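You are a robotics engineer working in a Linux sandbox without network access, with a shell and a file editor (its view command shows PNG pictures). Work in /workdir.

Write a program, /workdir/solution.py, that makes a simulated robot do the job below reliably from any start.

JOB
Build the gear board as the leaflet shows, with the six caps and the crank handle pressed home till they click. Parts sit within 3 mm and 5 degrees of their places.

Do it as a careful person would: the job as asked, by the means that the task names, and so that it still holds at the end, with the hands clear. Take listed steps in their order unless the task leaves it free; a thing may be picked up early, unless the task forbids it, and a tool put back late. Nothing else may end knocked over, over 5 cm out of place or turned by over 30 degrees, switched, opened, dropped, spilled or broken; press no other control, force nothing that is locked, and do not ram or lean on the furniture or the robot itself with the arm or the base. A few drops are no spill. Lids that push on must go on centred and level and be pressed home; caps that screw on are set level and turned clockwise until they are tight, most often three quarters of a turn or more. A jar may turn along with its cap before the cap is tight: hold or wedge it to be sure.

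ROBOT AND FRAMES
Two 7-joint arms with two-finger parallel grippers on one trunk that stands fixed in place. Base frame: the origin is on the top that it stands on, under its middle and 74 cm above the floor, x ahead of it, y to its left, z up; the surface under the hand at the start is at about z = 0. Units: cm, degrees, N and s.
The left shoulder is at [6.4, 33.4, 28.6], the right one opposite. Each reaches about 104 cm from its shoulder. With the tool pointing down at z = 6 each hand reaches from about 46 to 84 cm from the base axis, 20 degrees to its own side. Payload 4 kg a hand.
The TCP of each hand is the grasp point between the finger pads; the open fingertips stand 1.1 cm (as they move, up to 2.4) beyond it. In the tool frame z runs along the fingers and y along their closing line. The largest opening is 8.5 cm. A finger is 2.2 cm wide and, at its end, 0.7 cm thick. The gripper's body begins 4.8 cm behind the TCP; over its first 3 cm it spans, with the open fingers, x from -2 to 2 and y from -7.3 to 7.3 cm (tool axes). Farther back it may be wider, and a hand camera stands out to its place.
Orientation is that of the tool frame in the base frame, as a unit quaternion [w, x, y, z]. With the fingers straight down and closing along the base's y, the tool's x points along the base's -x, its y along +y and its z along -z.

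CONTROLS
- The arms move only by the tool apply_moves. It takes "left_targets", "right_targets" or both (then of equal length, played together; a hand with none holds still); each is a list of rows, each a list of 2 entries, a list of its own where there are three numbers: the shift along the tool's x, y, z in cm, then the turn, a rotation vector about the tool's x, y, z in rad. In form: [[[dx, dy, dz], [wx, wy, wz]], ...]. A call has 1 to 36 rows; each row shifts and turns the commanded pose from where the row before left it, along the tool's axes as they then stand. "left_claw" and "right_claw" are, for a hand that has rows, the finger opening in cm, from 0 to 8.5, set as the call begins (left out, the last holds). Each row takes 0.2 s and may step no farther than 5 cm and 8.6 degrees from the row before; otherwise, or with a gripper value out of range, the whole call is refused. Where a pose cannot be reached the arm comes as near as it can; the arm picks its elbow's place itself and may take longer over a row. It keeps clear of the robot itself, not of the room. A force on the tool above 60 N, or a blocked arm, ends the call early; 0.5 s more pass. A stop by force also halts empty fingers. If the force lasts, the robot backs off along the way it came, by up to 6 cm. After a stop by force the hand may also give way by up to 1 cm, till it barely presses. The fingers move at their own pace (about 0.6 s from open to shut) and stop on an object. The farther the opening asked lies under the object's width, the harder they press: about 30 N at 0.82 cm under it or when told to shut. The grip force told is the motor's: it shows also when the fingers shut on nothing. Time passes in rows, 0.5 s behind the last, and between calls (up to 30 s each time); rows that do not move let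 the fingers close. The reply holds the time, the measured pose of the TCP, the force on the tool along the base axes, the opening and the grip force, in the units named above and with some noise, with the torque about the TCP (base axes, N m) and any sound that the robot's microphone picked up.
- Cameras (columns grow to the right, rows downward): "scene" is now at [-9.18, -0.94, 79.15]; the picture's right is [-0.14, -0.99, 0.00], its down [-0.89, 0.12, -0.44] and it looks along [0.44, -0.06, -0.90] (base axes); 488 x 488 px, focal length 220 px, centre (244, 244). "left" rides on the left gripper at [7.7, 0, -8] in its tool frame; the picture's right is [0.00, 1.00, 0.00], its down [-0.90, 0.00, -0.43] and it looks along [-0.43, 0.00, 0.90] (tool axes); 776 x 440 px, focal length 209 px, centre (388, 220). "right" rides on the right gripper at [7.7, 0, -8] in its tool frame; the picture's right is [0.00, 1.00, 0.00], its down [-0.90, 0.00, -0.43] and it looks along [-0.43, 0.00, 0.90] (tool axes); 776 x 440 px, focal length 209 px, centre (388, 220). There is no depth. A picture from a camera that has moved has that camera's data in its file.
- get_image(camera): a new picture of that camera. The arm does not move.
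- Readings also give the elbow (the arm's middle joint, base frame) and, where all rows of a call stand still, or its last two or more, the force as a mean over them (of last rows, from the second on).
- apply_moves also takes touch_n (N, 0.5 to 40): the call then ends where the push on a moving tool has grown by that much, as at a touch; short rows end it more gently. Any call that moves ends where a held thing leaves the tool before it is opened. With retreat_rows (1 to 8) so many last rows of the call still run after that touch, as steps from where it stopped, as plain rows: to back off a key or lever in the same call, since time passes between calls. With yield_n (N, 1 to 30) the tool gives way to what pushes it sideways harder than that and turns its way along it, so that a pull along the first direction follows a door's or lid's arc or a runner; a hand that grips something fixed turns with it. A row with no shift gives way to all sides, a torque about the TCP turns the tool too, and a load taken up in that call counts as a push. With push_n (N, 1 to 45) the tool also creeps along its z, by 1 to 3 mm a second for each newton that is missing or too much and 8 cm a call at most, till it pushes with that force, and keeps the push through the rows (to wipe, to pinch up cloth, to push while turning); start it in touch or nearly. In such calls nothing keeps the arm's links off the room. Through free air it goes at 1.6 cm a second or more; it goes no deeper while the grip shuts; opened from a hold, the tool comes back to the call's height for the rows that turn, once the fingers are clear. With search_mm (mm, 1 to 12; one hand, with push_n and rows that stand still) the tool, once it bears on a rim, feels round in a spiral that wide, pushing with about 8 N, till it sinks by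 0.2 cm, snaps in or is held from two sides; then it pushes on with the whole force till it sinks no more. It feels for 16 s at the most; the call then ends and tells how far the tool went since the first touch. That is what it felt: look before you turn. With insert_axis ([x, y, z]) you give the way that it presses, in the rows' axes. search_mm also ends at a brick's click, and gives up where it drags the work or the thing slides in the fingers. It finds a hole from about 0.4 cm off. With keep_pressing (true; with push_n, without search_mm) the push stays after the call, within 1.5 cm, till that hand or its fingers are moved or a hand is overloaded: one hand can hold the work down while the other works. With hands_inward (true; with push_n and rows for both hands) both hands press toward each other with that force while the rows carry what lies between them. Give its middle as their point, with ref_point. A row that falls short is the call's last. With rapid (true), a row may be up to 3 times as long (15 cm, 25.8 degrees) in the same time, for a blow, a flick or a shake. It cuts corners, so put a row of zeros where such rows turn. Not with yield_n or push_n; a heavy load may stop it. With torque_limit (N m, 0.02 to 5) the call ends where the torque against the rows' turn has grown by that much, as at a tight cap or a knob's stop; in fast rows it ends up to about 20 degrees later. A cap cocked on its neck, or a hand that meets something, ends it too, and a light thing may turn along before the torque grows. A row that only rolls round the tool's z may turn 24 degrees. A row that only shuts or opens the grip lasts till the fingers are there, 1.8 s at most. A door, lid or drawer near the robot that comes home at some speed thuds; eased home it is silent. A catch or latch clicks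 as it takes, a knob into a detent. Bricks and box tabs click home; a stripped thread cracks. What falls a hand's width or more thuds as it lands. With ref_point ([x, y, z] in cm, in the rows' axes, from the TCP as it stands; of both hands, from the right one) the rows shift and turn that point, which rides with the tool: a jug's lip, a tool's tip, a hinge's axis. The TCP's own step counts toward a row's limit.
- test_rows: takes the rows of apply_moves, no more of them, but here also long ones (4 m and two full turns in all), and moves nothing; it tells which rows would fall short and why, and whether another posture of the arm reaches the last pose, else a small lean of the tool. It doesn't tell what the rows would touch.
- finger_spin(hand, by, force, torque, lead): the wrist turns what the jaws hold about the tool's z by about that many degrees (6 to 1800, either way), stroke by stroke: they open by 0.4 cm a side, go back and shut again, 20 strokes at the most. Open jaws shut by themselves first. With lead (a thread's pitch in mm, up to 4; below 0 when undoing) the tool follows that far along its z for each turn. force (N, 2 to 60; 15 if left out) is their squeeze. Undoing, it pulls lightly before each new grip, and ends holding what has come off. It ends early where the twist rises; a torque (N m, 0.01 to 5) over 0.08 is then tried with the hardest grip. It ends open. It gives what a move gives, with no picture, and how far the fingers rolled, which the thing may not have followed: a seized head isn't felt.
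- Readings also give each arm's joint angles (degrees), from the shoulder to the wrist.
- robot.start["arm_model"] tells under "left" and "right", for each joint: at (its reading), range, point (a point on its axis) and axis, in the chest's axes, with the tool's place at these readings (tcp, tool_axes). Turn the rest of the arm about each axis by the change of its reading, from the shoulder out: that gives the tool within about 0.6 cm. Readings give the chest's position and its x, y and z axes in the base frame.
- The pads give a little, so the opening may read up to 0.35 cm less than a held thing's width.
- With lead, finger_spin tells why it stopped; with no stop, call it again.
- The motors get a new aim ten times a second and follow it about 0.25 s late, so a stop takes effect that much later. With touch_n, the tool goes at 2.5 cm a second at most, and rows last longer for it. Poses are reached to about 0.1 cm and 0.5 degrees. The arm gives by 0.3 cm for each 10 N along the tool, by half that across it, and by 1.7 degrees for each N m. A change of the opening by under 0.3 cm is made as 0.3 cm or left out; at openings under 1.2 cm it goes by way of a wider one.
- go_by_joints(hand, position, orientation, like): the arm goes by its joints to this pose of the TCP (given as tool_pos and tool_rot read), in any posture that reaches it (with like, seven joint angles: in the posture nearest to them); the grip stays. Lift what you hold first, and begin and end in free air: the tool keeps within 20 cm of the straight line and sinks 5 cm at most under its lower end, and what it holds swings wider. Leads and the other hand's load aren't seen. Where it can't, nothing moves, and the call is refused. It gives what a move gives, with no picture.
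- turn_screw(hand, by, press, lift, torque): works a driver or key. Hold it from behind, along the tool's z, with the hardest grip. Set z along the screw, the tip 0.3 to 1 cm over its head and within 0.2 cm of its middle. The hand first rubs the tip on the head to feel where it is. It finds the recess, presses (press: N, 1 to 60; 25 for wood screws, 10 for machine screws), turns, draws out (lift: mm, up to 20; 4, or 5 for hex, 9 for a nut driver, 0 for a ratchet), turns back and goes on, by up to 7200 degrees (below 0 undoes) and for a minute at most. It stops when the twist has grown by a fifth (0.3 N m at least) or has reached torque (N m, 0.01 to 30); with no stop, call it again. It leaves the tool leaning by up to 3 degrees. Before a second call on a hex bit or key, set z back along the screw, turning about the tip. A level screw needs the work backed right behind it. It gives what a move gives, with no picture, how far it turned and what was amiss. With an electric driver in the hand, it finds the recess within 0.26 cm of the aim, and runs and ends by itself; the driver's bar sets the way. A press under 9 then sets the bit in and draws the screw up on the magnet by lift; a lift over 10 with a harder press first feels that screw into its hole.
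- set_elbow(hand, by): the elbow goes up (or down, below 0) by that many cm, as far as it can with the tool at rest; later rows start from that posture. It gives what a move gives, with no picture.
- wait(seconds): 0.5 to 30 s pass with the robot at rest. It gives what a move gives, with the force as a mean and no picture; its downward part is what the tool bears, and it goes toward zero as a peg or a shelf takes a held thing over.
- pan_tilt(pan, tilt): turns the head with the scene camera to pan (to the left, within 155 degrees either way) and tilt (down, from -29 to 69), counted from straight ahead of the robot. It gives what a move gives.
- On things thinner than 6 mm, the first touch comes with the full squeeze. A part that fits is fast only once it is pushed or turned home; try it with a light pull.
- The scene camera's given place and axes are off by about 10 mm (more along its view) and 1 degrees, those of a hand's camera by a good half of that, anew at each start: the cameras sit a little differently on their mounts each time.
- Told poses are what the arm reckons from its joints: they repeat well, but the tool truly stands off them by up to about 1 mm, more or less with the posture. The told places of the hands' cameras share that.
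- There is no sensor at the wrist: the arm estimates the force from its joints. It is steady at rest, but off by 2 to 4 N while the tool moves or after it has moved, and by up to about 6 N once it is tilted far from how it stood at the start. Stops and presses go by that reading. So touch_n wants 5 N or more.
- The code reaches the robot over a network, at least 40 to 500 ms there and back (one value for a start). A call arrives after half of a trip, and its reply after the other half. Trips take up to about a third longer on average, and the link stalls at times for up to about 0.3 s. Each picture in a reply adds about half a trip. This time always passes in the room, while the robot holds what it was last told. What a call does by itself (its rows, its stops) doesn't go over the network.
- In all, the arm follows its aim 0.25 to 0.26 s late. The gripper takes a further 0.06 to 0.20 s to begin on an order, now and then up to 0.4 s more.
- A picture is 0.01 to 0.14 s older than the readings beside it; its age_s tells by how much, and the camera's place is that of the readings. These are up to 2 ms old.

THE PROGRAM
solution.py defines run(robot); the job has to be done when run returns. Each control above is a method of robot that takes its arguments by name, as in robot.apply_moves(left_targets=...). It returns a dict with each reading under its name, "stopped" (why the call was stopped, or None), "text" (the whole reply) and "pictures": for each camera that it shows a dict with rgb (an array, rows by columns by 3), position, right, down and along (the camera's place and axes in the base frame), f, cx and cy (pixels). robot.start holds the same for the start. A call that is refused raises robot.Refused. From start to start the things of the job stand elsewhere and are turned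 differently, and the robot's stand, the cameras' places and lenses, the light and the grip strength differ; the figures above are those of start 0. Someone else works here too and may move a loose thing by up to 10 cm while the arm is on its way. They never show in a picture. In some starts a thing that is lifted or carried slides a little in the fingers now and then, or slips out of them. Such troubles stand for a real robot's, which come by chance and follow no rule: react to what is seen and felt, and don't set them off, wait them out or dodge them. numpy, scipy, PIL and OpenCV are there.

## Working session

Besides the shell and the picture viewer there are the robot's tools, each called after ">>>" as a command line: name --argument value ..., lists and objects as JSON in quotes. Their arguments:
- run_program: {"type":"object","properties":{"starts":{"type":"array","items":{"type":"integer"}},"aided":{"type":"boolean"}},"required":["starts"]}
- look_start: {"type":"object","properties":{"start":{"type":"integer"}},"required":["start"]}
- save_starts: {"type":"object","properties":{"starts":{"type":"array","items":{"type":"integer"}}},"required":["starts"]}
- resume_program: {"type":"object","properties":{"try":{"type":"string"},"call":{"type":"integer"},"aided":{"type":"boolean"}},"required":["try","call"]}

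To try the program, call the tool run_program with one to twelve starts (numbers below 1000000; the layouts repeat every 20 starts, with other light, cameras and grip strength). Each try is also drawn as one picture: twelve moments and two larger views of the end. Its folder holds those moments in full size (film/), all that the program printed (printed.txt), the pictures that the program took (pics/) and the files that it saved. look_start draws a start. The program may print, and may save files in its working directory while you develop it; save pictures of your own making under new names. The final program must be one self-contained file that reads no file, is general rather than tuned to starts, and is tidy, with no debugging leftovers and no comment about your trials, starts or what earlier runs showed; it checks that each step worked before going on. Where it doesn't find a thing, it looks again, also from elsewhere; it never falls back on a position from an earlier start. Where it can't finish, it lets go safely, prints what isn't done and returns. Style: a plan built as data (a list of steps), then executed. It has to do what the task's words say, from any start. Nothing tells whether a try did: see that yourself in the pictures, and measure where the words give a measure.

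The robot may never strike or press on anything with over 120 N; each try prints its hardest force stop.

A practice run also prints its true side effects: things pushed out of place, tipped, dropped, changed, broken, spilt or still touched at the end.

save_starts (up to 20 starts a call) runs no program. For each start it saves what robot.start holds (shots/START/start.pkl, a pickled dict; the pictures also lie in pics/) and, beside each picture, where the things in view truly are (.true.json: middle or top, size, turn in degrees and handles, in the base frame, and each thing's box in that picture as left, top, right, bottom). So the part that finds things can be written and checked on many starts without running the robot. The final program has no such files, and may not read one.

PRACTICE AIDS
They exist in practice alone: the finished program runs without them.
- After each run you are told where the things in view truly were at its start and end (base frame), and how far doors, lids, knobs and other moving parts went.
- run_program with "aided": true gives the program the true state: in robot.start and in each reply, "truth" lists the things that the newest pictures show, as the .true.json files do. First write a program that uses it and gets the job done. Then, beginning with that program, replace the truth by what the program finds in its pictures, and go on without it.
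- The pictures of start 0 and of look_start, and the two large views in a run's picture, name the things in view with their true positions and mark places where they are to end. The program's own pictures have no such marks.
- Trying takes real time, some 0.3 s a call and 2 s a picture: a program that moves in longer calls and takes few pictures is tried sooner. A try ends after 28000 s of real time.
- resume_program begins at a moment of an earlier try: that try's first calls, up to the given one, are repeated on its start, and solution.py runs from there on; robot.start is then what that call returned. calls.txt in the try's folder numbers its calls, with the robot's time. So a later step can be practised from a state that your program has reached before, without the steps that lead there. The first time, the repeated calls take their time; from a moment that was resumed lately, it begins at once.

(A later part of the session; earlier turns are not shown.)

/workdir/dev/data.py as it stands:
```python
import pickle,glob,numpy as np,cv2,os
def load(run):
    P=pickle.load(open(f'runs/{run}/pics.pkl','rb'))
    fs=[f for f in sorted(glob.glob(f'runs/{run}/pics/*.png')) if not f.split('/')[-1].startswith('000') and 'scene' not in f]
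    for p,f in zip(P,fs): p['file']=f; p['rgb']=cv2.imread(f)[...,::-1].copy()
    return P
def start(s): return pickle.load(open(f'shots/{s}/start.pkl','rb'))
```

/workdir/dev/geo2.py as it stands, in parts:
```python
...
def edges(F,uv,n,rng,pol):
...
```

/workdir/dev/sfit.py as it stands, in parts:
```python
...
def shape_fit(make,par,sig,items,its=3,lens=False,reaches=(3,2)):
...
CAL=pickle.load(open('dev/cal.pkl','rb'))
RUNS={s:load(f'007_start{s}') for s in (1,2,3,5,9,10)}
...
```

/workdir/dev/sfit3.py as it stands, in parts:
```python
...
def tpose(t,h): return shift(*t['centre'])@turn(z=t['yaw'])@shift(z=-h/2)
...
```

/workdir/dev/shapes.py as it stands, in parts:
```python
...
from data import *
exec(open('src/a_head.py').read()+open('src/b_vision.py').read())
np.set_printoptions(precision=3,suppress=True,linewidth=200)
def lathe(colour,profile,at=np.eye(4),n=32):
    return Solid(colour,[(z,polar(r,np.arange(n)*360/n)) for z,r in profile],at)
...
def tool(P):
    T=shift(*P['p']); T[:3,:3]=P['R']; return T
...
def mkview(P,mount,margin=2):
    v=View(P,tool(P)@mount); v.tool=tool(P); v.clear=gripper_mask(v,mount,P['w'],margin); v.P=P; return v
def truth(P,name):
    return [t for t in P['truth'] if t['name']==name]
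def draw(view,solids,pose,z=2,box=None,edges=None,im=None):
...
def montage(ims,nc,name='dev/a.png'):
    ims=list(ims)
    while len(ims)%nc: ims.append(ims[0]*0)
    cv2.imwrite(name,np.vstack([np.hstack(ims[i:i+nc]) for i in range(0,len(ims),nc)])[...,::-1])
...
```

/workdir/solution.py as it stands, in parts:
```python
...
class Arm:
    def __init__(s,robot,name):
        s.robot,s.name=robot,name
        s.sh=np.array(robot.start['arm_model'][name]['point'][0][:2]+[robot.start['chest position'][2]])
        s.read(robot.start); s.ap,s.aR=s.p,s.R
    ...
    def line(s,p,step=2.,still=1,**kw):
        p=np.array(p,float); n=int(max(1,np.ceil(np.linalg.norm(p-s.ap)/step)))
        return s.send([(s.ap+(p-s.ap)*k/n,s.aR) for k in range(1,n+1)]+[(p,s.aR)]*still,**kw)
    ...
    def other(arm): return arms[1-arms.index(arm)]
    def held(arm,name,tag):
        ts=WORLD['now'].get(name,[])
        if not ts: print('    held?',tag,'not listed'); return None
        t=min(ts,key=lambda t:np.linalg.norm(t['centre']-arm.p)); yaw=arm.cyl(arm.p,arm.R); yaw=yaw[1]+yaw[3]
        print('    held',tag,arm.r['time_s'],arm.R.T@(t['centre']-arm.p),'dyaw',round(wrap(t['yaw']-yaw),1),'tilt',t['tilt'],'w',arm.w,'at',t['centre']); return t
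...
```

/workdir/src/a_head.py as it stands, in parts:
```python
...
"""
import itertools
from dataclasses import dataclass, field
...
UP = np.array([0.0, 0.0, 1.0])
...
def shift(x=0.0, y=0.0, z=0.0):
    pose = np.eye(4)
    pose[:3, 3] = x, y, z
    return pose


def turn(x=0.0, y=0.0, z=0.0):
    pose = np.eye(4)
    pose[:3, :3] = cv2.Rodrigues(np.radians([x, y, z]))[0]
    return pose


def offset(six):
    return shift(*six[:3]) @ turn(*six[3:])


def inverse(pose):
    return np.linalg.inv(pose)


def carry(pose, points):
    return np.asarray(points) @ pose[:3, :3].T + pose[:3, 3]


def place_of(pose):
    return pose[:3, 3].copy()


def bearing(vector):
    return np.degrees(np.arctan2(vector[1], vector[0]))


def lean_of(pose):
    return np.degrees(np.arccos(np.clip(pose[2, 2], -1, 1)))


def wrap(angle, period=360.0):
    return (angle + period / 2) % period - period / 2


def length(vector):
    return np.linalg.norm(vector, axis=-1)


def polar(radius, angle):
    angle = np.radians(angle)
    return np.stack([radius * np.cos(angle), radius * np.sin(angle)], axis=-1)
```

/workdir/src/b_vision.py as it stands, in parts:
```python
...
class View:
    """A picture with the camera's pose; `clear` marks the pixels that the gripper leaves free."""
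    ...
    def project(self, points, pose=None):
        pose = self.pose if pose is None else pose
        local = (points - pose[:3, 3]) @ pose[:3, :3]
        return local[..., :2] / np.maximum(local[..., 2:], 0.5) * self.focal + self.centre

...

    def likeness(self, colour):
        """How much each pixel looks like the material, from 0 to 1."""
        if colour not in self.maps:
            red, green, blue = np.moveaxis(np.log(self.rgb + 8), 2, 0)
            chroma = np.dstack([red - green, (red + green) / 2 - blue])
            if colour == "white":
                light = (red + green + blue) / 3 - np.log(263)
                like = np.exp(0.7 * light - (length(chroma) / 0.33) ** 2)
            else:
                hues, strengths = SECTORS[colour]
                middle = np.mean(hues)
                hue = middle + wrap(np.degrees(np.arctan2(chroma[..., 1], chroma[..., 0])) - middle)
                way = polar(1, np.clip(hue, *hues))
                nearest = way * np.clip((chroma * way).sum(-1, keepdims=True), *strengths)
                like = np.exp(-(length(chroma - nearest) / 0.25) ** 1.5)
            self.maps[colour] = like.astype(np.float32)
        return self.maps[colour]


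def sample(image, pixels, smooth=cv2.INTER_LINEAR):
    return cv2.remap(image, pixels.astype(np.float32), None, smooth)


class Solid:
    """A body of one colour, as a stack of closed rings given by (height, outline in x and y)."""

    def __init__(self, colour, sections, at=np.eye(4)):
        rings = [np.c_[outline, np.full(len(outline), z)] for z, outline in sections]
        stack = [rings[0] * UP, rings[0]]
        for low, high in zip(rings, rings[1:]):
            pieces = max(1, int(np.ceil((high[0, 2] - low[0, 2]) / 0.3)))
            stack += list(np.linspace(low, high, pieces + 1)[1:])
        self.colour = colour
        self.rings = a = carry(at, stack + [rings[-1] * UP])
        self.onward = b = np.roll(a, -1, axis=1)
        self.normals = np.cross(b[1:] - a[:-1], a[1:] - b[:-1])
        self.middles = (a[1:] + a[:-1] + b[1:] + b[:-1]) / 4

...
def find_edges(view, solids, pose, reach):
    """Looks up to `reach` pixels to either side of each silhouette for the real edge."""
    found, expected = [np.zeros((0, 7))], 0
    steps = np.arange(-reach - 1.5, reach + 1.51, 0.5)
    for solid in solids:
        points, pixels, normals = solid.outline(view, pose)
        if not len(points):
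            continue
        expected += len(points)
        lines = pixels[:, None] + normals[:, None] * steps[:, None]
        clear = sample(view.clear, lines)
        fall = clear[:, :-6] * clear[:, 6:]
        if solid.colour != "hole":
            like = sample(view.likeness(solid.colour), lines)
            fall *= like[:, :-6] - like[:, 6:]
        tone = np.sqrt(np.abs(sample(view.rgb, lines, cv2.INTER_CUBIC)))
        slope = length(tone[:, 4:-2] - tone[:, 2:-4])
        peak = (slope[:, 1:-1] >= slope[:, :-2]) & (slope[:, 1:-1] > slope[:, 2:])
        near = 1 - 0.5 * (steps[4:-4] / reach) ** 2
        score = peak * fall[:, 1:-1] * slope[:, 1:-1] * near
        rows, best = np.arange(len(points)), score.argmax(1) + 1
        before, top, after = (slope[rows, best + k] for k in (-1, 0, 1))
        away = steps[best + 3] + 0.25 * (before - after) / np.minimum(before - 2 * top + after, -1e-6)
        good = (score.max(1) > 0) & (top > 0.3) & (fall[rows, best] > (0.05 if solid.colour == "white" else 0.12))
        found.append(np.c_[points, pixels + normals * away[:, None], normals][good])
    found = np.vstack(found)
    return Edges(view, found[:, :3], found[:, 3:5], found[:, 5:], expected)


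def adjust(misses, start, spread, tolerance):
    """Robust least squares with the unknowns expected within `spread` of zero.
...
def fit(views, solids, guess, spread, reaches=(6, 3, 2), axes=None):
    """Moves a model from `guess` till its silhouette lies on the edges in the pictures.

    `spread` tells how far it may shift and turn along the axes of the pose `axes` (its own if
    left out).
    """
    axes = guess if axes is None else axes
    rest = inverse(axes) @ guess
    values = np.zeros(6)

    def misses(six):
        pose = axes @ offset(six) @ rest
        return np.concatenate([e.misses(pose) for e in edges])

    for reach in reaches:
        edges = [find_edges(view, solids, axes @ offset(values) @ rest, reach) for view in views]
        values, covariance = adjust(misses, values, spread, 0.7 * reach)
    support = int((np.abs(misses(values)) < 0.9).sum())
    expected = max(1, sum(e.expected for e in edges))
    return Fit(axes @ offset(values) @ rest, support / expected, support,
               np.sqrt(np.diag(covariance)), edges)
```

View /workdir/dev/a.png

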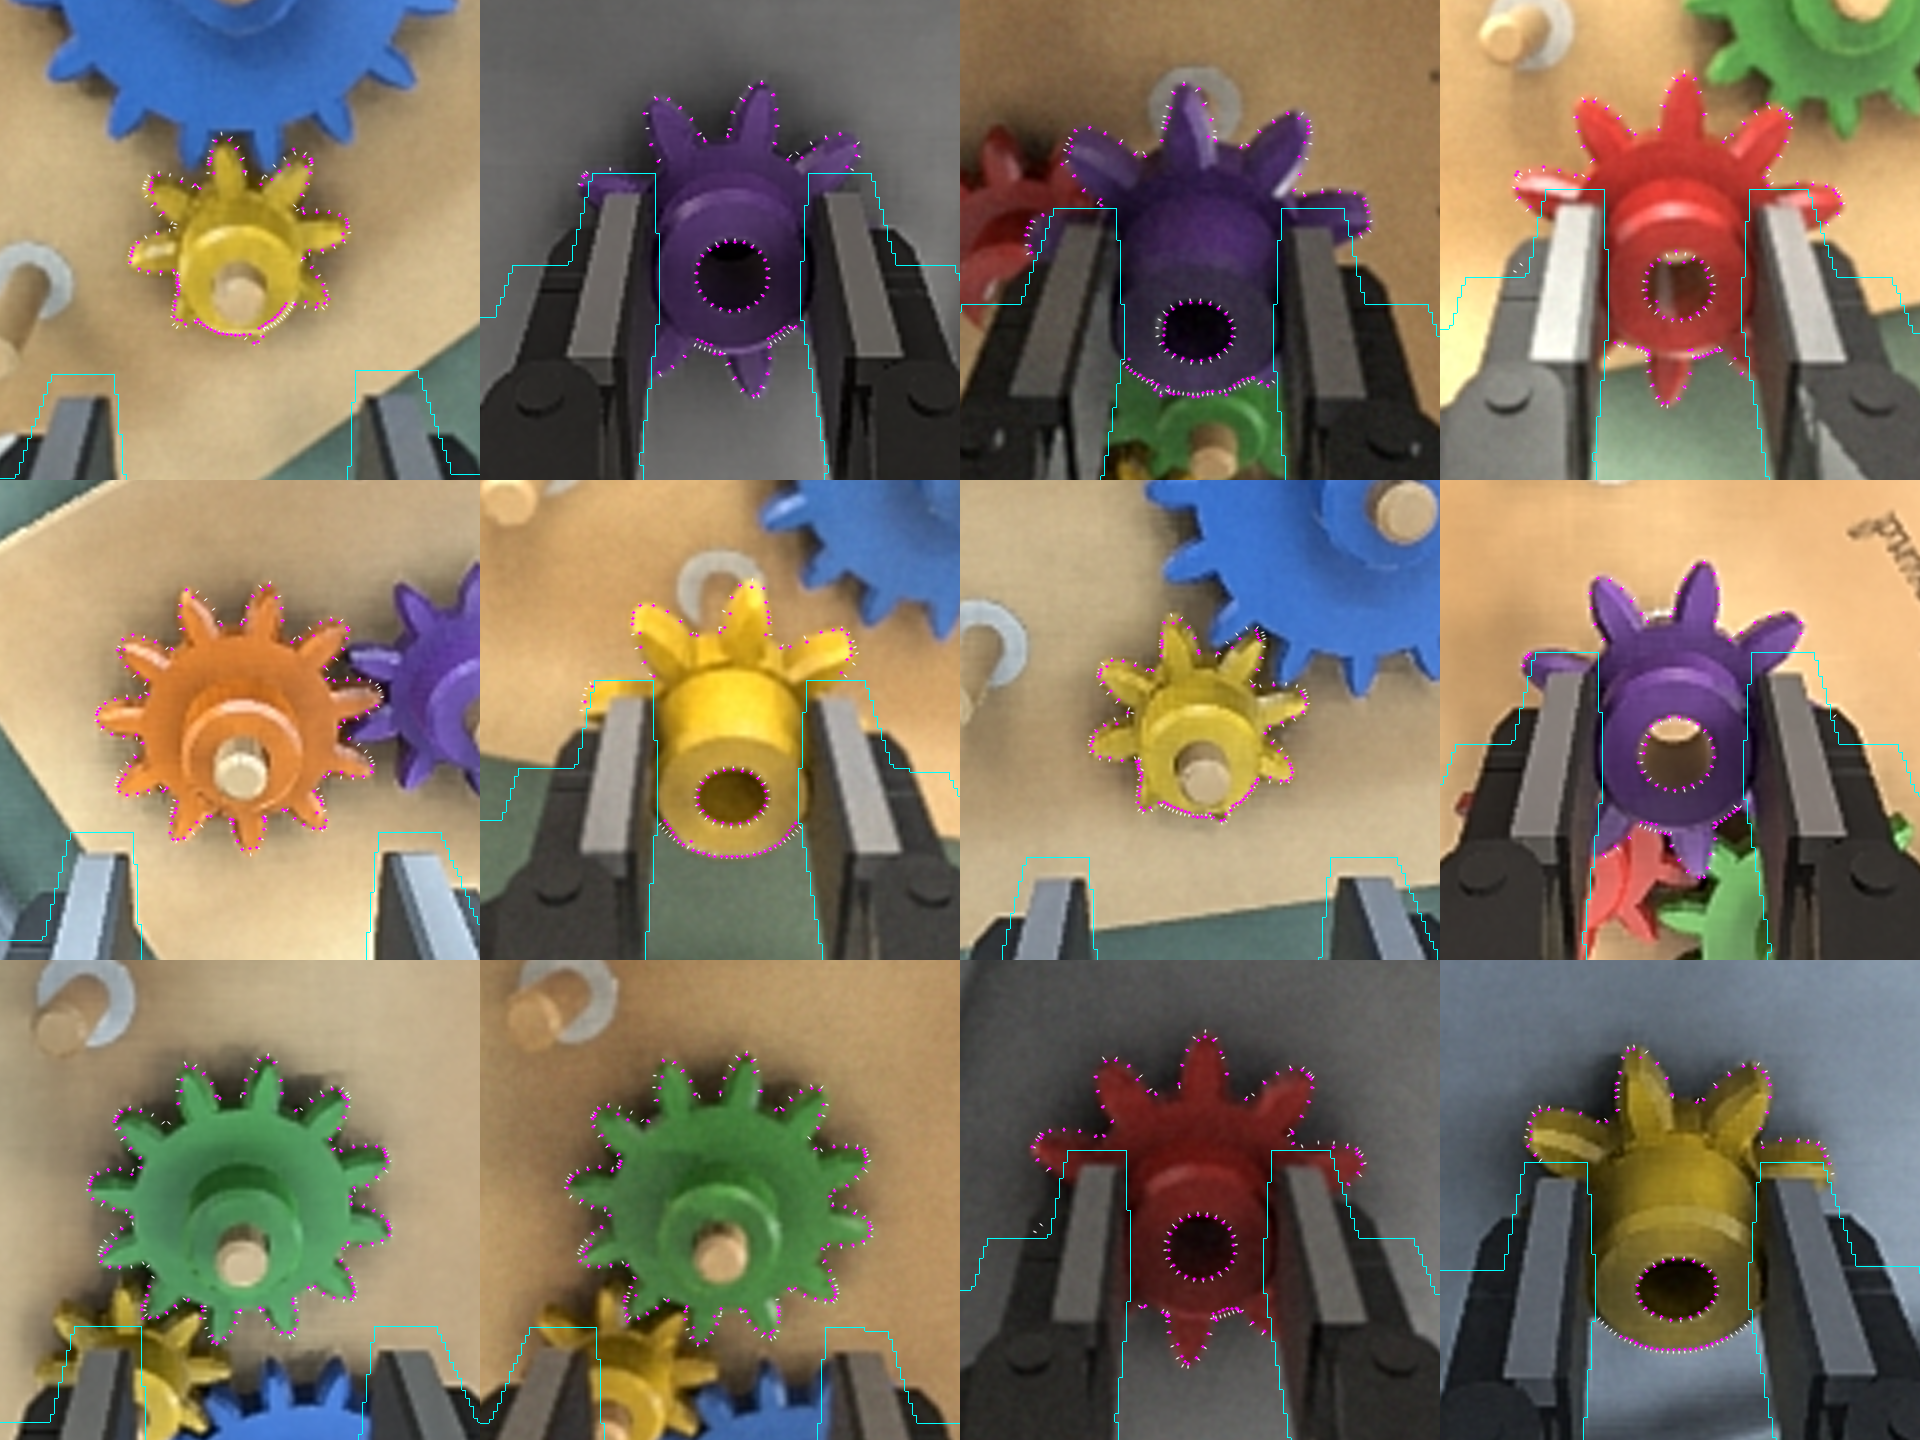

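```bash
cd /workdir && cat > dev/sfit6.py <<'E'
from sfit3 import *
def items_for(name,h,maxd=19,tags=('look','grip','hover','placed','pressed')):
    items=[]
    for s,D in RUNS.items():
        for P in D:
            v=None
            for t in truth(P,name):
                T=tool(P)@CAL[s,P['hand']][0]; d=t['centre']-T[:3,3]
                if t['tilt']<3 and length(d)<maxd and d@T[:3,2]>.7*length(d) and P['tag'].split()[0] in tags and (name in P['tag'] or P['tag']=='pressed'):
                    v=v or mkview(P,CAL[s,P['hand']][0])
                    items.append(dict(view=v,pose=shift(z=.05)@tpose(t,h),spread=[.3,.3,.05,.5,.5,.01],s=s))
    return items
def cap_model(p,k=None): return [lathe('white',[(0,p['r0']),(p['z1'],p['r1']),(1.6,p['r2'])])]
def crank_model(p,k=None): return [lathe('wood',[(0,.3),(.1,.4),(p['za']-.001,.4),(p['za'],p['rs']),(p['zb'],p['rs']),(p['zc'],p['rk']),(p['zd'],p['rk']),(5.3,p['rt'])])]
if __name__=='__main__':
    items=items_for('peg cap',1.6); print(len(items))
    par=dict(r0=1.1,r1=1.1,z1=1.1,r2=.95); par=shape_fit(cap_model,par,dict(r0=.1,r1=.1,z1=.3,r2=.1),items,5,reaches=(4,3,2)); pickle.dump(par,open('dev/cp.pkl','wb'))
    ims=[draw(I['view'],cap_model(par),I['fit'].pose,5,320,I['fit'].edges[0]) for I in [I for I in items if I['view'].P['tag'][0] in 'h' and length(I['pose'][:3,3]-I['view'].P['p'])<3.5]]
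    items.sort(key=lambda I:I['fit'].match); print(np.array([I['fit'].match for I in items]).round(2)[::4])
    ims+=[draw(I['view'],cap_model(par),I['fit'].pose,5,320,I['fit'].edges[0]) for I in items[:24:4]]
    items=items_for('crank handle',5.3,22); print(len(items))
    par=dict(za=.8,rs=.63,zb=2.55,zc=2.7,rk=.9,zd=4.7,rt=.5); par=shape_fit(crank_model,par,dict(za=.2,rs=.1,zb=.2,zc=.2,rk=.05,zd=.2,rt=.1),items,5,reaches=(4,3,2)); pickle.dump(par,open('dev/kp.pkl','wb'))
    ims+=[draw(I['view'],crank_model(par),I['fit'].pose,4,320,I['fit'].edges[0]) for I in items[:12]]
    montage(ims,6)
E
python3 dev/sfit6.py
```

```text
171
med 0.339 match 0.77 []
med 0.254 match 0.801 []
med 0.191 match 0.827 []
med 0.161 match 0.837 []
med 0.153 match 0.845 []
{'r0': '1.117±0.004', 'r1': '1.122±0.003', 'z1': '1.049±0.014', 'r2': '0.808±0.006'}
[0.   0.36 0.44 0.5  0.52 0.6  0.62 0.69 0.75 0.78 0.8  0.82 0.84 0.84 0.85 0.85 0.88 0.88 0.89 0.9  0.91 0.91 0.92 0.92 0.93 0.94 0.95 0.95 0.97 0.98 0.98 0.98 0.98 1.   1.   1.   1.   1.   1.
 1.   1.   1.   1.  ]
15
med 0.325 match 0.808 []
med 0.198 match 0.822 []
med 0.176 match 0.829 []
med 0.171 match 0.83 []
med 0.176 match 0.836 []
{'za': '0.805±0.038', 'rs': '0.658±0.007', 'zb': '2.550±0.200', 'zc': '2.932±0.045', 'rk': '0.925±0.007', 'zd': '4.731±0.029', 'rt': '0.465±0.025'}
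```

View /workdir/dev/a.png

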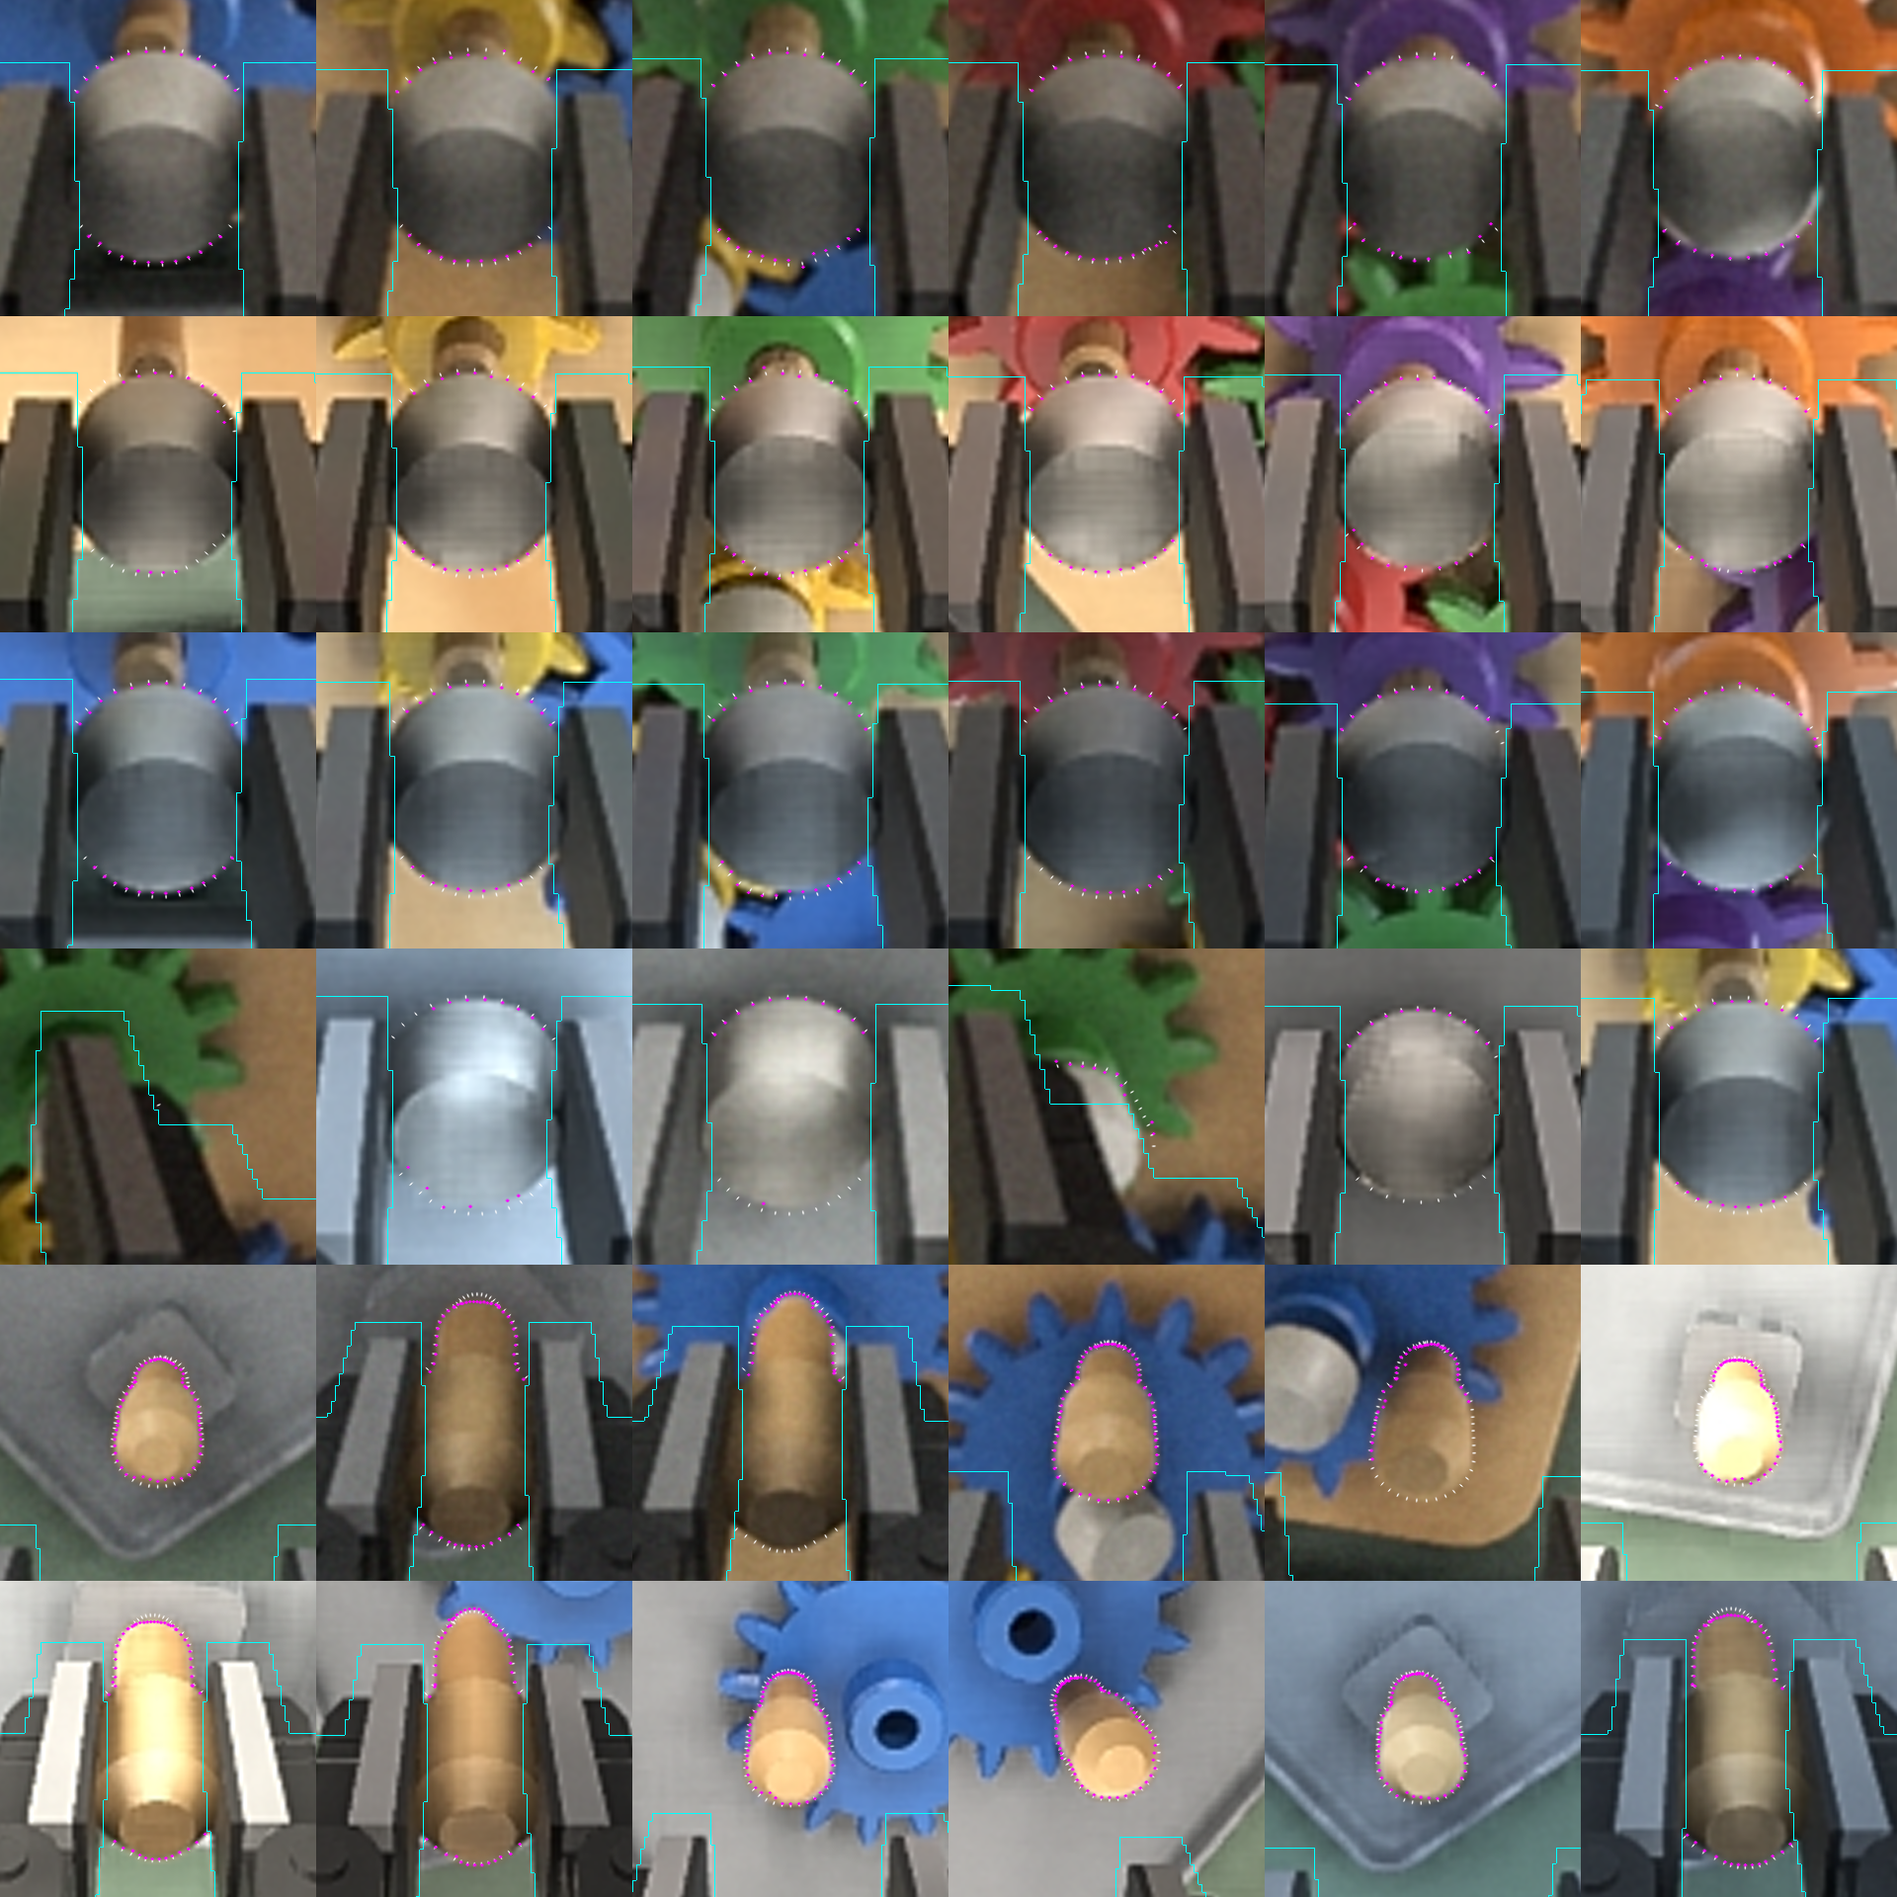

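```bash
cd /workdir && cat runs/007_start*/printed.txt runs/006*/printed.txt runs/005*/printed.txt | grep -E "heard|stopped|short|reach|OFF" | sed -E 's/^ *[0-9.]+ //; s/[-0-9.]+/N/g' | cut -c1-420 | sort | uniq -c | sort -rn | head -24; grep -E "press|heard" runs/007_start9/printed.txt | cut -c1-200 | head -40
```

```text
     11     OFF [N  N  N] [N, N, N, N, N, N, N]
     10 right ['the right tool went since the first touch: [N, N, N]', 'stopped in row N (right hand): it sank and bears again, or is held from two sides; the commanded pose is now the measured one']
      9 right ['heard: snap']
      6 left ['the left tool went since the first touch: [N, N, N]', 'stopped in row N (left hand): it sank and bears again, or is held from two sides; the commanded pose is now the measured one']
      6 OFF N
      6     OFF [N N N] [N, N, N, N, N, N, N]
      2 right ['right hand out of reach, approached as far as the arm can: row N (row N: the arm would meet the other arm; short by N cm and N degrees)']
      2   tN right p[N N  N] wN gN F[N N  N] T[N, N, N] ['stopped in row N (right hand): the force on the tool change']
      2   tN left p[N N  N] wN gN F[N  N N] T[N, N, N] ['stopped in row N (left hand): the force on the tool changed ']
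      2     OFF [N N  N] [N, N, N, N, N, N, N]
      2     OFF [N  N N] [N, N, N, N, N, N, N]
      1 {'stopped': 'stopped in row N (left hand): it sank and bears again, or is held from two sides; the commanded pose is now the measured one', 'time_s': N, 'the left tool went since the first touch': [N, N, N], 'chest position': [N, N, N], 'chest axes': [[N, N, N], [N, N, N], [N, N, N]], 'head pan, tilt': [N, N], 'stopped in row N (left hand)': 'it sank and bears again, or is held from two sides; the commanded pose is n
      1 right ['the right wrist leant on something, up to N N', 'stopped in row N (right hand): the arm was blocked (hand on the other arm); the commanded pose is now the measured one']
      1 right ['stopped in row N (left hand): the arm was blocked (hand on the other arm); the commanded pose is now the measured one']
      1 left ['stopped in row N (left hand): the held thing left the tool; the commanded pose is now the measured one']
      1 left ['heard: snap']
      1   tN right p[N N  N] wN gN F[N N  N] T[N, N, N] ['stopped in row N (right hand): the force on the tool changed']
      1   tN right p[N N  N] wN gN F[N  N  N] T[N, N, N] ['the right tool went since the first touch: [N, N, N]', 'heard: snap', 'stopped in row N (right hand): it sank and bears again, or i']
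      1   tN right p[N N  N] wN gN F[ N  N  N] T[N, N, N] ['stopped in row N (right hand): the force on the tool change']
      1   tN right p[N N  N ] wN gN F[ N N  N] T[N, N, N] ['stopped in row N (right hand): the force on the tool change']
      1   tN right p[N  N  N] wN gN F[ N N  N] T[N, N, N] ['stops so far: N, the hardest at N N', 'stopped in row N (right hand): the force on the tool passed ']
      1   tN right p[N  N  N] wN gN F[ N N  N] T[N, N, N] ['stopped in row N (right hand): the force on the tool changed']
      1   tN right p[ N N   N] wN gN F[N N  N] T[N, N, N] ['stops so far: N, the hardest at N N', 'stopped in row N (right hand): the force on the tool change']
      1   tN left p[N N  N] wN gN F[N N  N] T[N, N, N] ['stopped in row N (left hand): the force on the tool changed']
   press right 6.82
     315.0 right ['heard: snap']
   pressed 20 snap 6.699999999999999 [ 0.3 -0.1  2.1] True
   press right 6.8100000000000005
   pressed 20 None 6.799999999999999 [ 0.3 -0.5  1.6] True
   press right 6.8100000000000005
   pressed 20 None 6.799999999999999 [-1.   1.   2.1] True
   press right 6.779999999999999
   pressed 20 None 6.789999999999999 [0.7 0.4 1. ] True
   press right 6.799999999999999
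   pressed 20 None 6.799999999999999 [ 1.5  0.4 -0.2] True
   press right 6.8100000000000005
     577.2 right ['heard: snap']
   pressed 16 snap 6.76 [-0.4 -2.   0.6] True
   press right 7.889999999999999
     637.0 right ['heard: snap']
   pressed 12 snap 7.779999999999999 [-0.1  1.3  1. ] True
```

```bash
cd /workdir && python3 - <<'E'
import numpy as np,cv2
a=np.load('dev/leaf.npy'); print(a.shape,a.dtype)
a=np.clip(a,0,255).astype(np.uint8); s=1500/max(a.shape[:2]); cv2.imwrite('dev/b.png',cv2.resize(a,None,fx=s,fy=s,interpolation=cv2.INTER_AREA)[...,::-1])
E
```

```text
(950, 1700, 3) uint8
```

View /workdir/dev/b.png

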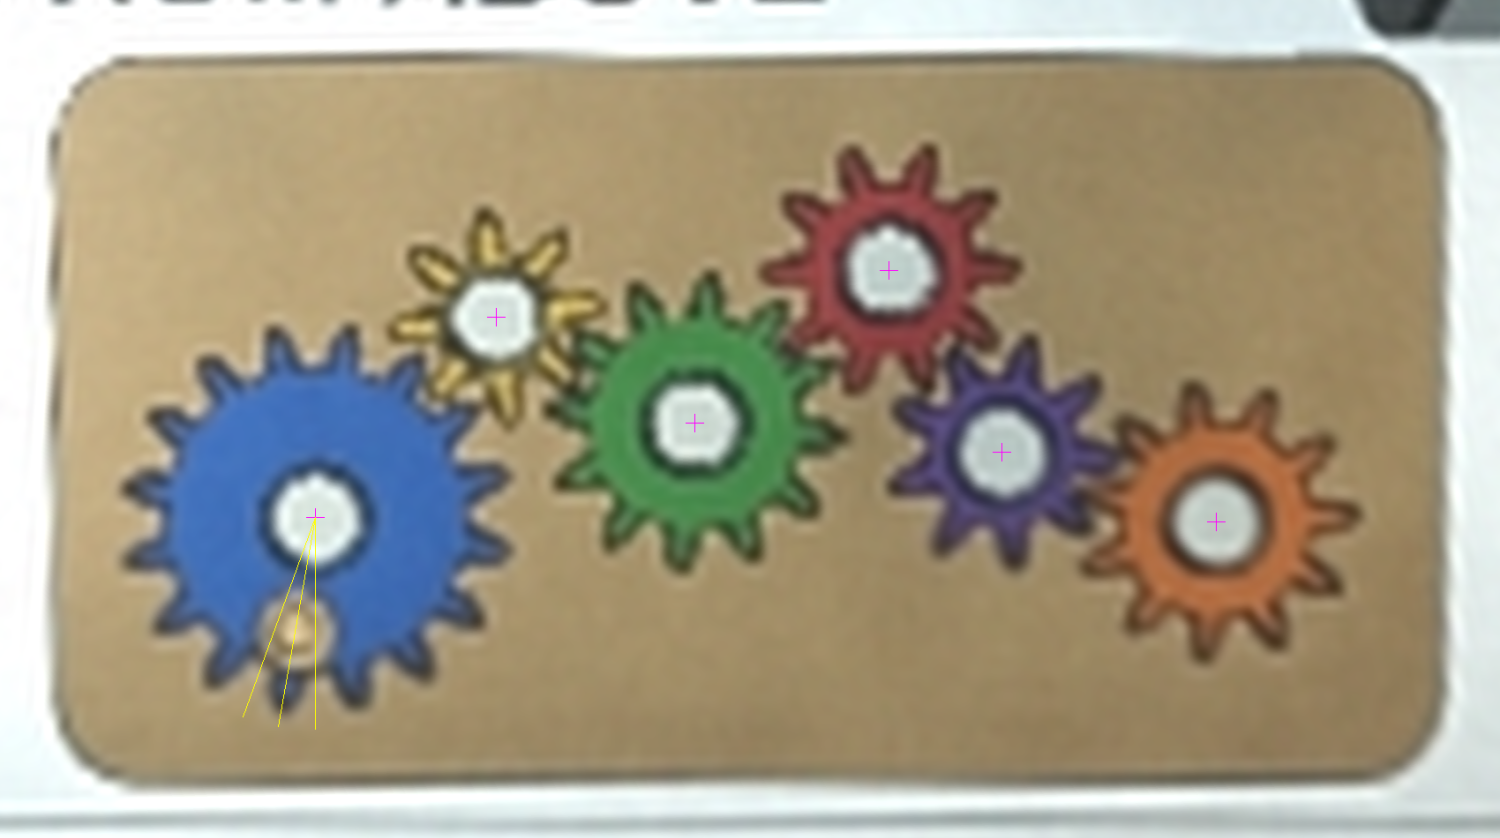

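```bash
cd /workdir && python3 - <<'E'
s=open('src/b_vision.py').read()
s=s.replace('''    def likeness(self, colour):''','''    def hide(self, points, margin):
        """Leaves out what lies behind the convex hull of the points."""
        hull = cv2.convexHull(np.int32(self.project(points).round()))
        cv2.fillConvexPoly(self.clear, hull, 0)
        cv2.polylines(self.clear, [hull], True, 0, 2 * margin)

    def likeness(self, colour):''')
s=s.replace('''    """A body of one colour, as a stack of closed rings given by (height, outline in x and y)."""

    def __init__(self, colour, sections, at=np.eye(4)):''','''    """A body as a stack of closed rings, each given by its height and its outline in x and y.

    Its rim is sought where `colour` ends; `any_edge` is the weight of edges of any other kind.
    """

    def __init__(self, colour, sections, at=np.eye(4), any_edge=0.0):''')
s=s.replace("self.colour = colour\n","self.colour, self.any_edge = colour, any_edge\n")
a=s.index('        clear = sample(view.clear, lines)'); b=s.index('        tone = ')
s=s[:a]+'''        clear = sample(view.clear, lines)
        like = sample(view.likeness(solid.colour), lines) if solid.colour else 0 * clear
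        fall = np.maximum(like[:, :-6] - like[:, 6:], 0) + solid.any_edge
        fall *= clear[:, :-6] * clear[:, 6:]
'''+s[b:]
s=s.replace('(fall[rows, best] > (0.05 if solid.colour == "white" else 0.12))','(fall[rows, best] > 0.12)')
open('src/b_vision.py','w').write(s)
E
cat > src/c_kit.py <<'E'
# ---------------------------------------------------------------- the kit and the plan

TRAY_FLOOR, BOARD_TOP, WASHER_TOP, PEG_TOP = 0.4, 2.35, 2.39, 5.9
BOARD_HALF = np.array([8.245, 15.742])
GEAR_HEIGHT, CRANK_ARM = 2.6, 2.6
LEAFLET_FOOT, LEAFLET_HALF_WIDTH, LEAFLET_SLOPE = 17.0, 22.0, 60.0  # behind the board's middle

# The leaflet's view from above, in its order: colour, teeth, peg and the bearing of a tooth.
# The board's x points away from the builder. The blue gear's tooth is the one by the crank hole.
GEAR_TABLE = [("blue", 16, (-2.197, 9.797), 170.0), ("yellow", 8, (2.336, 5.716), 4.4),
              ("green", 12, (-0.058, 1.213), 23.9), ("red", 10, (3.390, -3.200), 18.6),
              ("purple", 9, (-0.723, -5.770), 26.6), ("orange", 11, (-2.299, -10.621), 11.0)]


def lathe(colour, profile, at=np.eye(4), any_edge=0.0):
    """A round body from its profile of (height, radius)."""
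    sections = [(z, polar(radius, np.arange(32) * 360 / 32)) for z, radius in profile]
    return Solid(colour, sections, at, any_edge)


def ring(radius, at):
    """A circular edge whose two sides may have any colour."""
    return lathe(None, [(-0.001, radius), (0.0, radius)], at, any_edge=1.0)


def board_solid():
    def rim(inset):
        corners = [np.sign(polar(1, 45 + start)) * (BOARD_HALF - 2.0)
                   + polar(2.0 - inset, start + np.linspace(0, 90, 5)) for start in range(0, 360, 90)]
        corners = np.vstack(corners)
        pieces = [2, 2, 2, 2, 24, 2, 2, 2, 2, 48] * 2
        return np.vstack([np.linspace(a, b, n, endpoint=False)
                          for a, b, n in zip(corners, np.roll(corners, -1, axis=0), pieces)])

    return Solid("wood", [(0, rim(0)), (BOARD_TOP - 0.23, rim(0)), (BOARD_TOP, rim(0.23))])


def gear_solid(colour, teeth):
    def toothed(bevel):
        radii = teeth / 4 + np.array([-0.564, -0.282, 0, 0.213, 0.426]) - bevel * np.linspace(0, 0.08, 5)
        half_widths = np.array([0.333, 0.37, 0.315, 0.219, 0.104]) * (1 - 0.48 * bevel)
        flank = np.degrees(np.arcsin(half_widths / radii))
        angles = np.r_[-flank, flank[::-1], 180 / teeth] + 360 / teeth * np.arange(teeth)[:, None]
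        return polar(np.tile(np.r_[radii, radii[::-1], radii[0]], teeth), angles.ravel())

    hub = polar(1, (np.arange(11 * teeth) - 4.5) * 360 / (11 * teeth))
    return Solid(colour, [(0, toothed(1)), (0.18, toothed(0)), (0.8, toothed(0)), (1.0, toothed(1)),
                          (1.001, 1.21 * hub), (2.45, 1.21 * hub), (GEAR_HEIGHT, 1.08 * hub)])


@dataclass(eq=False)
class Part:
    name: str
    model: list         # the body, then its inner edges
    teeth: int          # 0 for a round part
    period: float       # the turn about its axis after which it looks the same; 0 if round
    radius: float
    height: float
    waist: float        # height of its widest place
    width: float        # across the place where it is gripped
    grip: float         # height down to which the fingertips reach
    depth: float        # how far it goes on after it meets the peg or hole

    @property
    def colour(self):
        return self.model[0].colour


def gear(colour, teeth):
    model = [gear_solid(colour, teeth), ring(0.515, shift(z=GEAR_HEIGHT))]
    period = 360 / teeth
    if colour == "blue":
        model, period = model + [ring(0.41, shift(CRANK_ARM, 0, 0.9))], 360
    return Part(f"{colour} gear", model, teeth, period, teeth / 4 + 0.45, GEAR_HEIGHT, 0.6,
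                width=2.48, grip=1.25, depth=PEG_TOP - WASHER_TOP)


CAP_PROFILE = [(0, 1.115), (1.05, 1.115), (1.6, 0.81)]
CAP = Part("cap", [lathe("white", CAP_PROFILE, any_edge=0.15), ring(1.115, shift(z=1.05))],
           0, 0, 1.12, 1.6, 0.9, width=2.2, grip=0.2, depth=0.8)
CRANK_PROFILE = [(0, 0.3), (0.1, 0.4), (0.8, 0.4), (0.801, 0.655), (2.55, 0.655), (2.93, 0.92),
                 (4.73, 0.92), (5.3, 0.47)]
CRANK = Part("crank handle", [lathe("wood", CRANK_PROFILE, any_edge=0.15), ring(0.47, shift(z=5.3))],
             0, 0, 0.92, 5.3, 3.8, width=1.8, grip=2.7, depth=0.9)
GEARS = [gear(colour, teeth) for colour, teeth, _, _ in GEAR_TABLE]
BOARD = board_solid()


@dataclass(eq=False)
class Place:
    """Where a part belongs, in the board's frame, and how far the work on it has come."""
    name: str
    part: Part
    seat: np.ndarray
    filled: bool = False
    clicked: bool = False
    marks: list = field(default_factory=list)   # what shows this spot of the board: empty, filled


def make_plan():
    """The steps of the leaflet as a list of (action, place)."""
    gears, caps = [], []
    for part, (colour, _, peg, tooth) in zip(GEARS, GEAR_TABLE):
        gears.append(Place(part.name, part, shift(*peg, WASHER_TOP) @ turn(z=tooth)))
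        caps.append(Place(f"cap of the {colour} gear", CAP, shift(*peg, PEG_TOP - CAP.depth)))
    crank = Place(CRANK.name, CRANK, gears[0].seat @ shift(CRANK_ARM, 0, 0.1))
    return ([(action, place) for place in gears for action in ("fit", "mesh")]
            + [(action, place) for place in caps + [crank] for action in ("fit", "press")]
            + [("inspect", place) for place in gears + caps + [crank]])


E
cat > src/d_hand.py <<'E'
# ---------------------------------------------------------------- a hand

DOWN = turn(y=180)
FINGERTIP = 2.35            # beyond the TCP, at openings under 5 cm
WRIST = 31.0                # behind the TCP
SPAN = (28.0, 70.0)         # distances from shoulder to wrist that the arm manages
SAFE_HEIGHT = 11.5          # of the TCP: the fingers pass over everything on the table


class Setback(Exception):
    """A step did not go as planned."""


def attitude(yaw, tilt=0.0, roll=0.0):
    """Fingers down, then tilted about their closing line so that the wrist goes toward `yaw`."""
    return turn(z=yaw) @ turn(y=tilt) @ turn(x=roll) @ DOWN


def finger_boxes(opening):
    """The fingers, their links and the gripper's body as ranges of the tool's x, y and z."""
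    inner = opening / 2
    boxes = [((-1.1, 1.1), (inner + 0.05, inner + 0.7), (-1.4, FINGERTIP)),
             ((-0.85, 0.85), (inner + 0.5, inner + 1.7), (-2.4, 0.7)),
             ((-1.4, 1.4), (inner, inner + 2.1), (-5.0, -1.2)),
             ((-1.4, 1.4), (inner + 1.0, inner + 3.5), (-7.0, -2.0)),
             ((-2.0, 2.0), (0.0, 7.5), (-8.0, -4.8))]
    return boxes + [(x, (-y[0], -y[1]), z) for x, y, z in boxes]


def hand_points(opening):
    """Points throughout the fingers, the camera and the wrist, in the tool's frame."""
    boxes = finger_boxes(opening) + [((4, 10.5), (-5, 5), (-11, -6)), ((-4, 4), (-4, 4), (-36, -8))]
    return np.array([point for box in boxes
                     for point in itertools.product(*(np.linspace(*span, 3) for span in box))])


class Hand:
    """One arm. Every move is sent as the step from the measured pose, which takes out lag."""

    def __init__(self, robot, name):
        self.robot, self.name = robot, name
        self.shoulder = np.array([*robot.start["arm_model"][name]["point"][0][:2],
                                  robot.start["chest position"][2]])
        self.side = np.sign(self.shoulder[1])
        self.table = 0.0        # the height that this arm reads at the table top
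        self.sounds = []
        self.read(robot.start)
        self.mount = inverse(self.pose) @ View(robot.start["pictures"][name]).pose

    def read(self, reply):
        w, x, y, z = reply[f"{self.name}_tool_rot"]
        self.pose = shift(*reply[f"{self.name}_tool_pos"] - self.table * UP)
        self.pose[:3, :3] = Rotation.from_quat([x, y, z, w]).as_matrix()
        self.opening = reply[f"{self.name}_width"]
        self.listen(reply)

    def listen(self, reply):
        self.sounds += re.findall(r"snap|click|pop", str(reply.get("heard", "")))

    def span(self, pose):
        return length(carry(pose, [0, 0, -WRIST]) - self.shoulder)

    def stance(self, pose):
        """A pose as radius, bearing and height from the shoulder, spin, tilt and roll.

        The spin is the yaw counted from the bearing; the last joint cannot pass a spin of 0.
        """
        out = place_of(pose) - self.shoulder
        yaw, tilt, roll = Rotation.from_matrix((pose @ DOWN)[:3, :3]).as_euler("ZYX", degrees=True)
        return np.array([length(out[:2]), bearing(out), out[2], (yaw - bearing(out)) % 360, tilt, roll])

    def pose_at(self, stance):
        """The pose of a stance, moved in or out as far as the arm's span calls for."""
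        radius, way, height, spin, tilt, roll = stance
        pose = shift(*self.shoulder + [*polar(radius, way), height]) @ attitude(way + spin, tilt, roll)
        for _ in range(3):
            span = self.span(pose)
            pose = shift(*polar(np.clip(span, *SPAN) - span, way)) @ pose
        return pose

    def send(self, poses, claw=None, touch=None):
        """Plays the poses as rows. Tells whether a touch ended them."""
        steps = [inverse(a) @ b for a, b in zip([self.pose] + poses, poses)]
        rows = [[step[:3, 3].tolist(), Rotation.from_matrix(step[:3, :3]).as_rotvec().tolist()]
                for step in steps]
        options = {f"{self.name}_claw": claw, "touch_n": touch}
        options = {name: value for name, value in options.items() if value is not None}
        for first in range(0, len(rows), 36):
            reply = self.robot.apply_moves(**{f"{self.name}_targets": rows[first:first + 36]}, **options)
            self.read(reply)
            if reply["stopped"]:
                if touch and "changed" in reply["stopped"]:
                    return True
                raise Setback(reply["stopped"])
        return False

    def slide(self, goal, step=1.5, touch=None):
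        """Goes straight to a pose nearby."""
        way = place_of(goal) - place_of(self.pose)
        swing = Rotation.from_matrix((inverse(self.pose) @ goal)[:3, :3]).as_rotvec(degrees=True)
        count = int(max(length(way) / step, length(swing) / 4)) + 1
        poses = [shift(*way * share) @ self.pose @ turn(*swing * share)
                 for share in np.arange(1, count + 1) / count]
        return self.send(poses + poses[-1:], touch=touch)

    def rise(self, height=SAFE_HEIGHT):
        if self.pose[2, 3] < height - 0.2:
            self.slide(shift(z=height - self.pose[2, 3]) @ self.pose)

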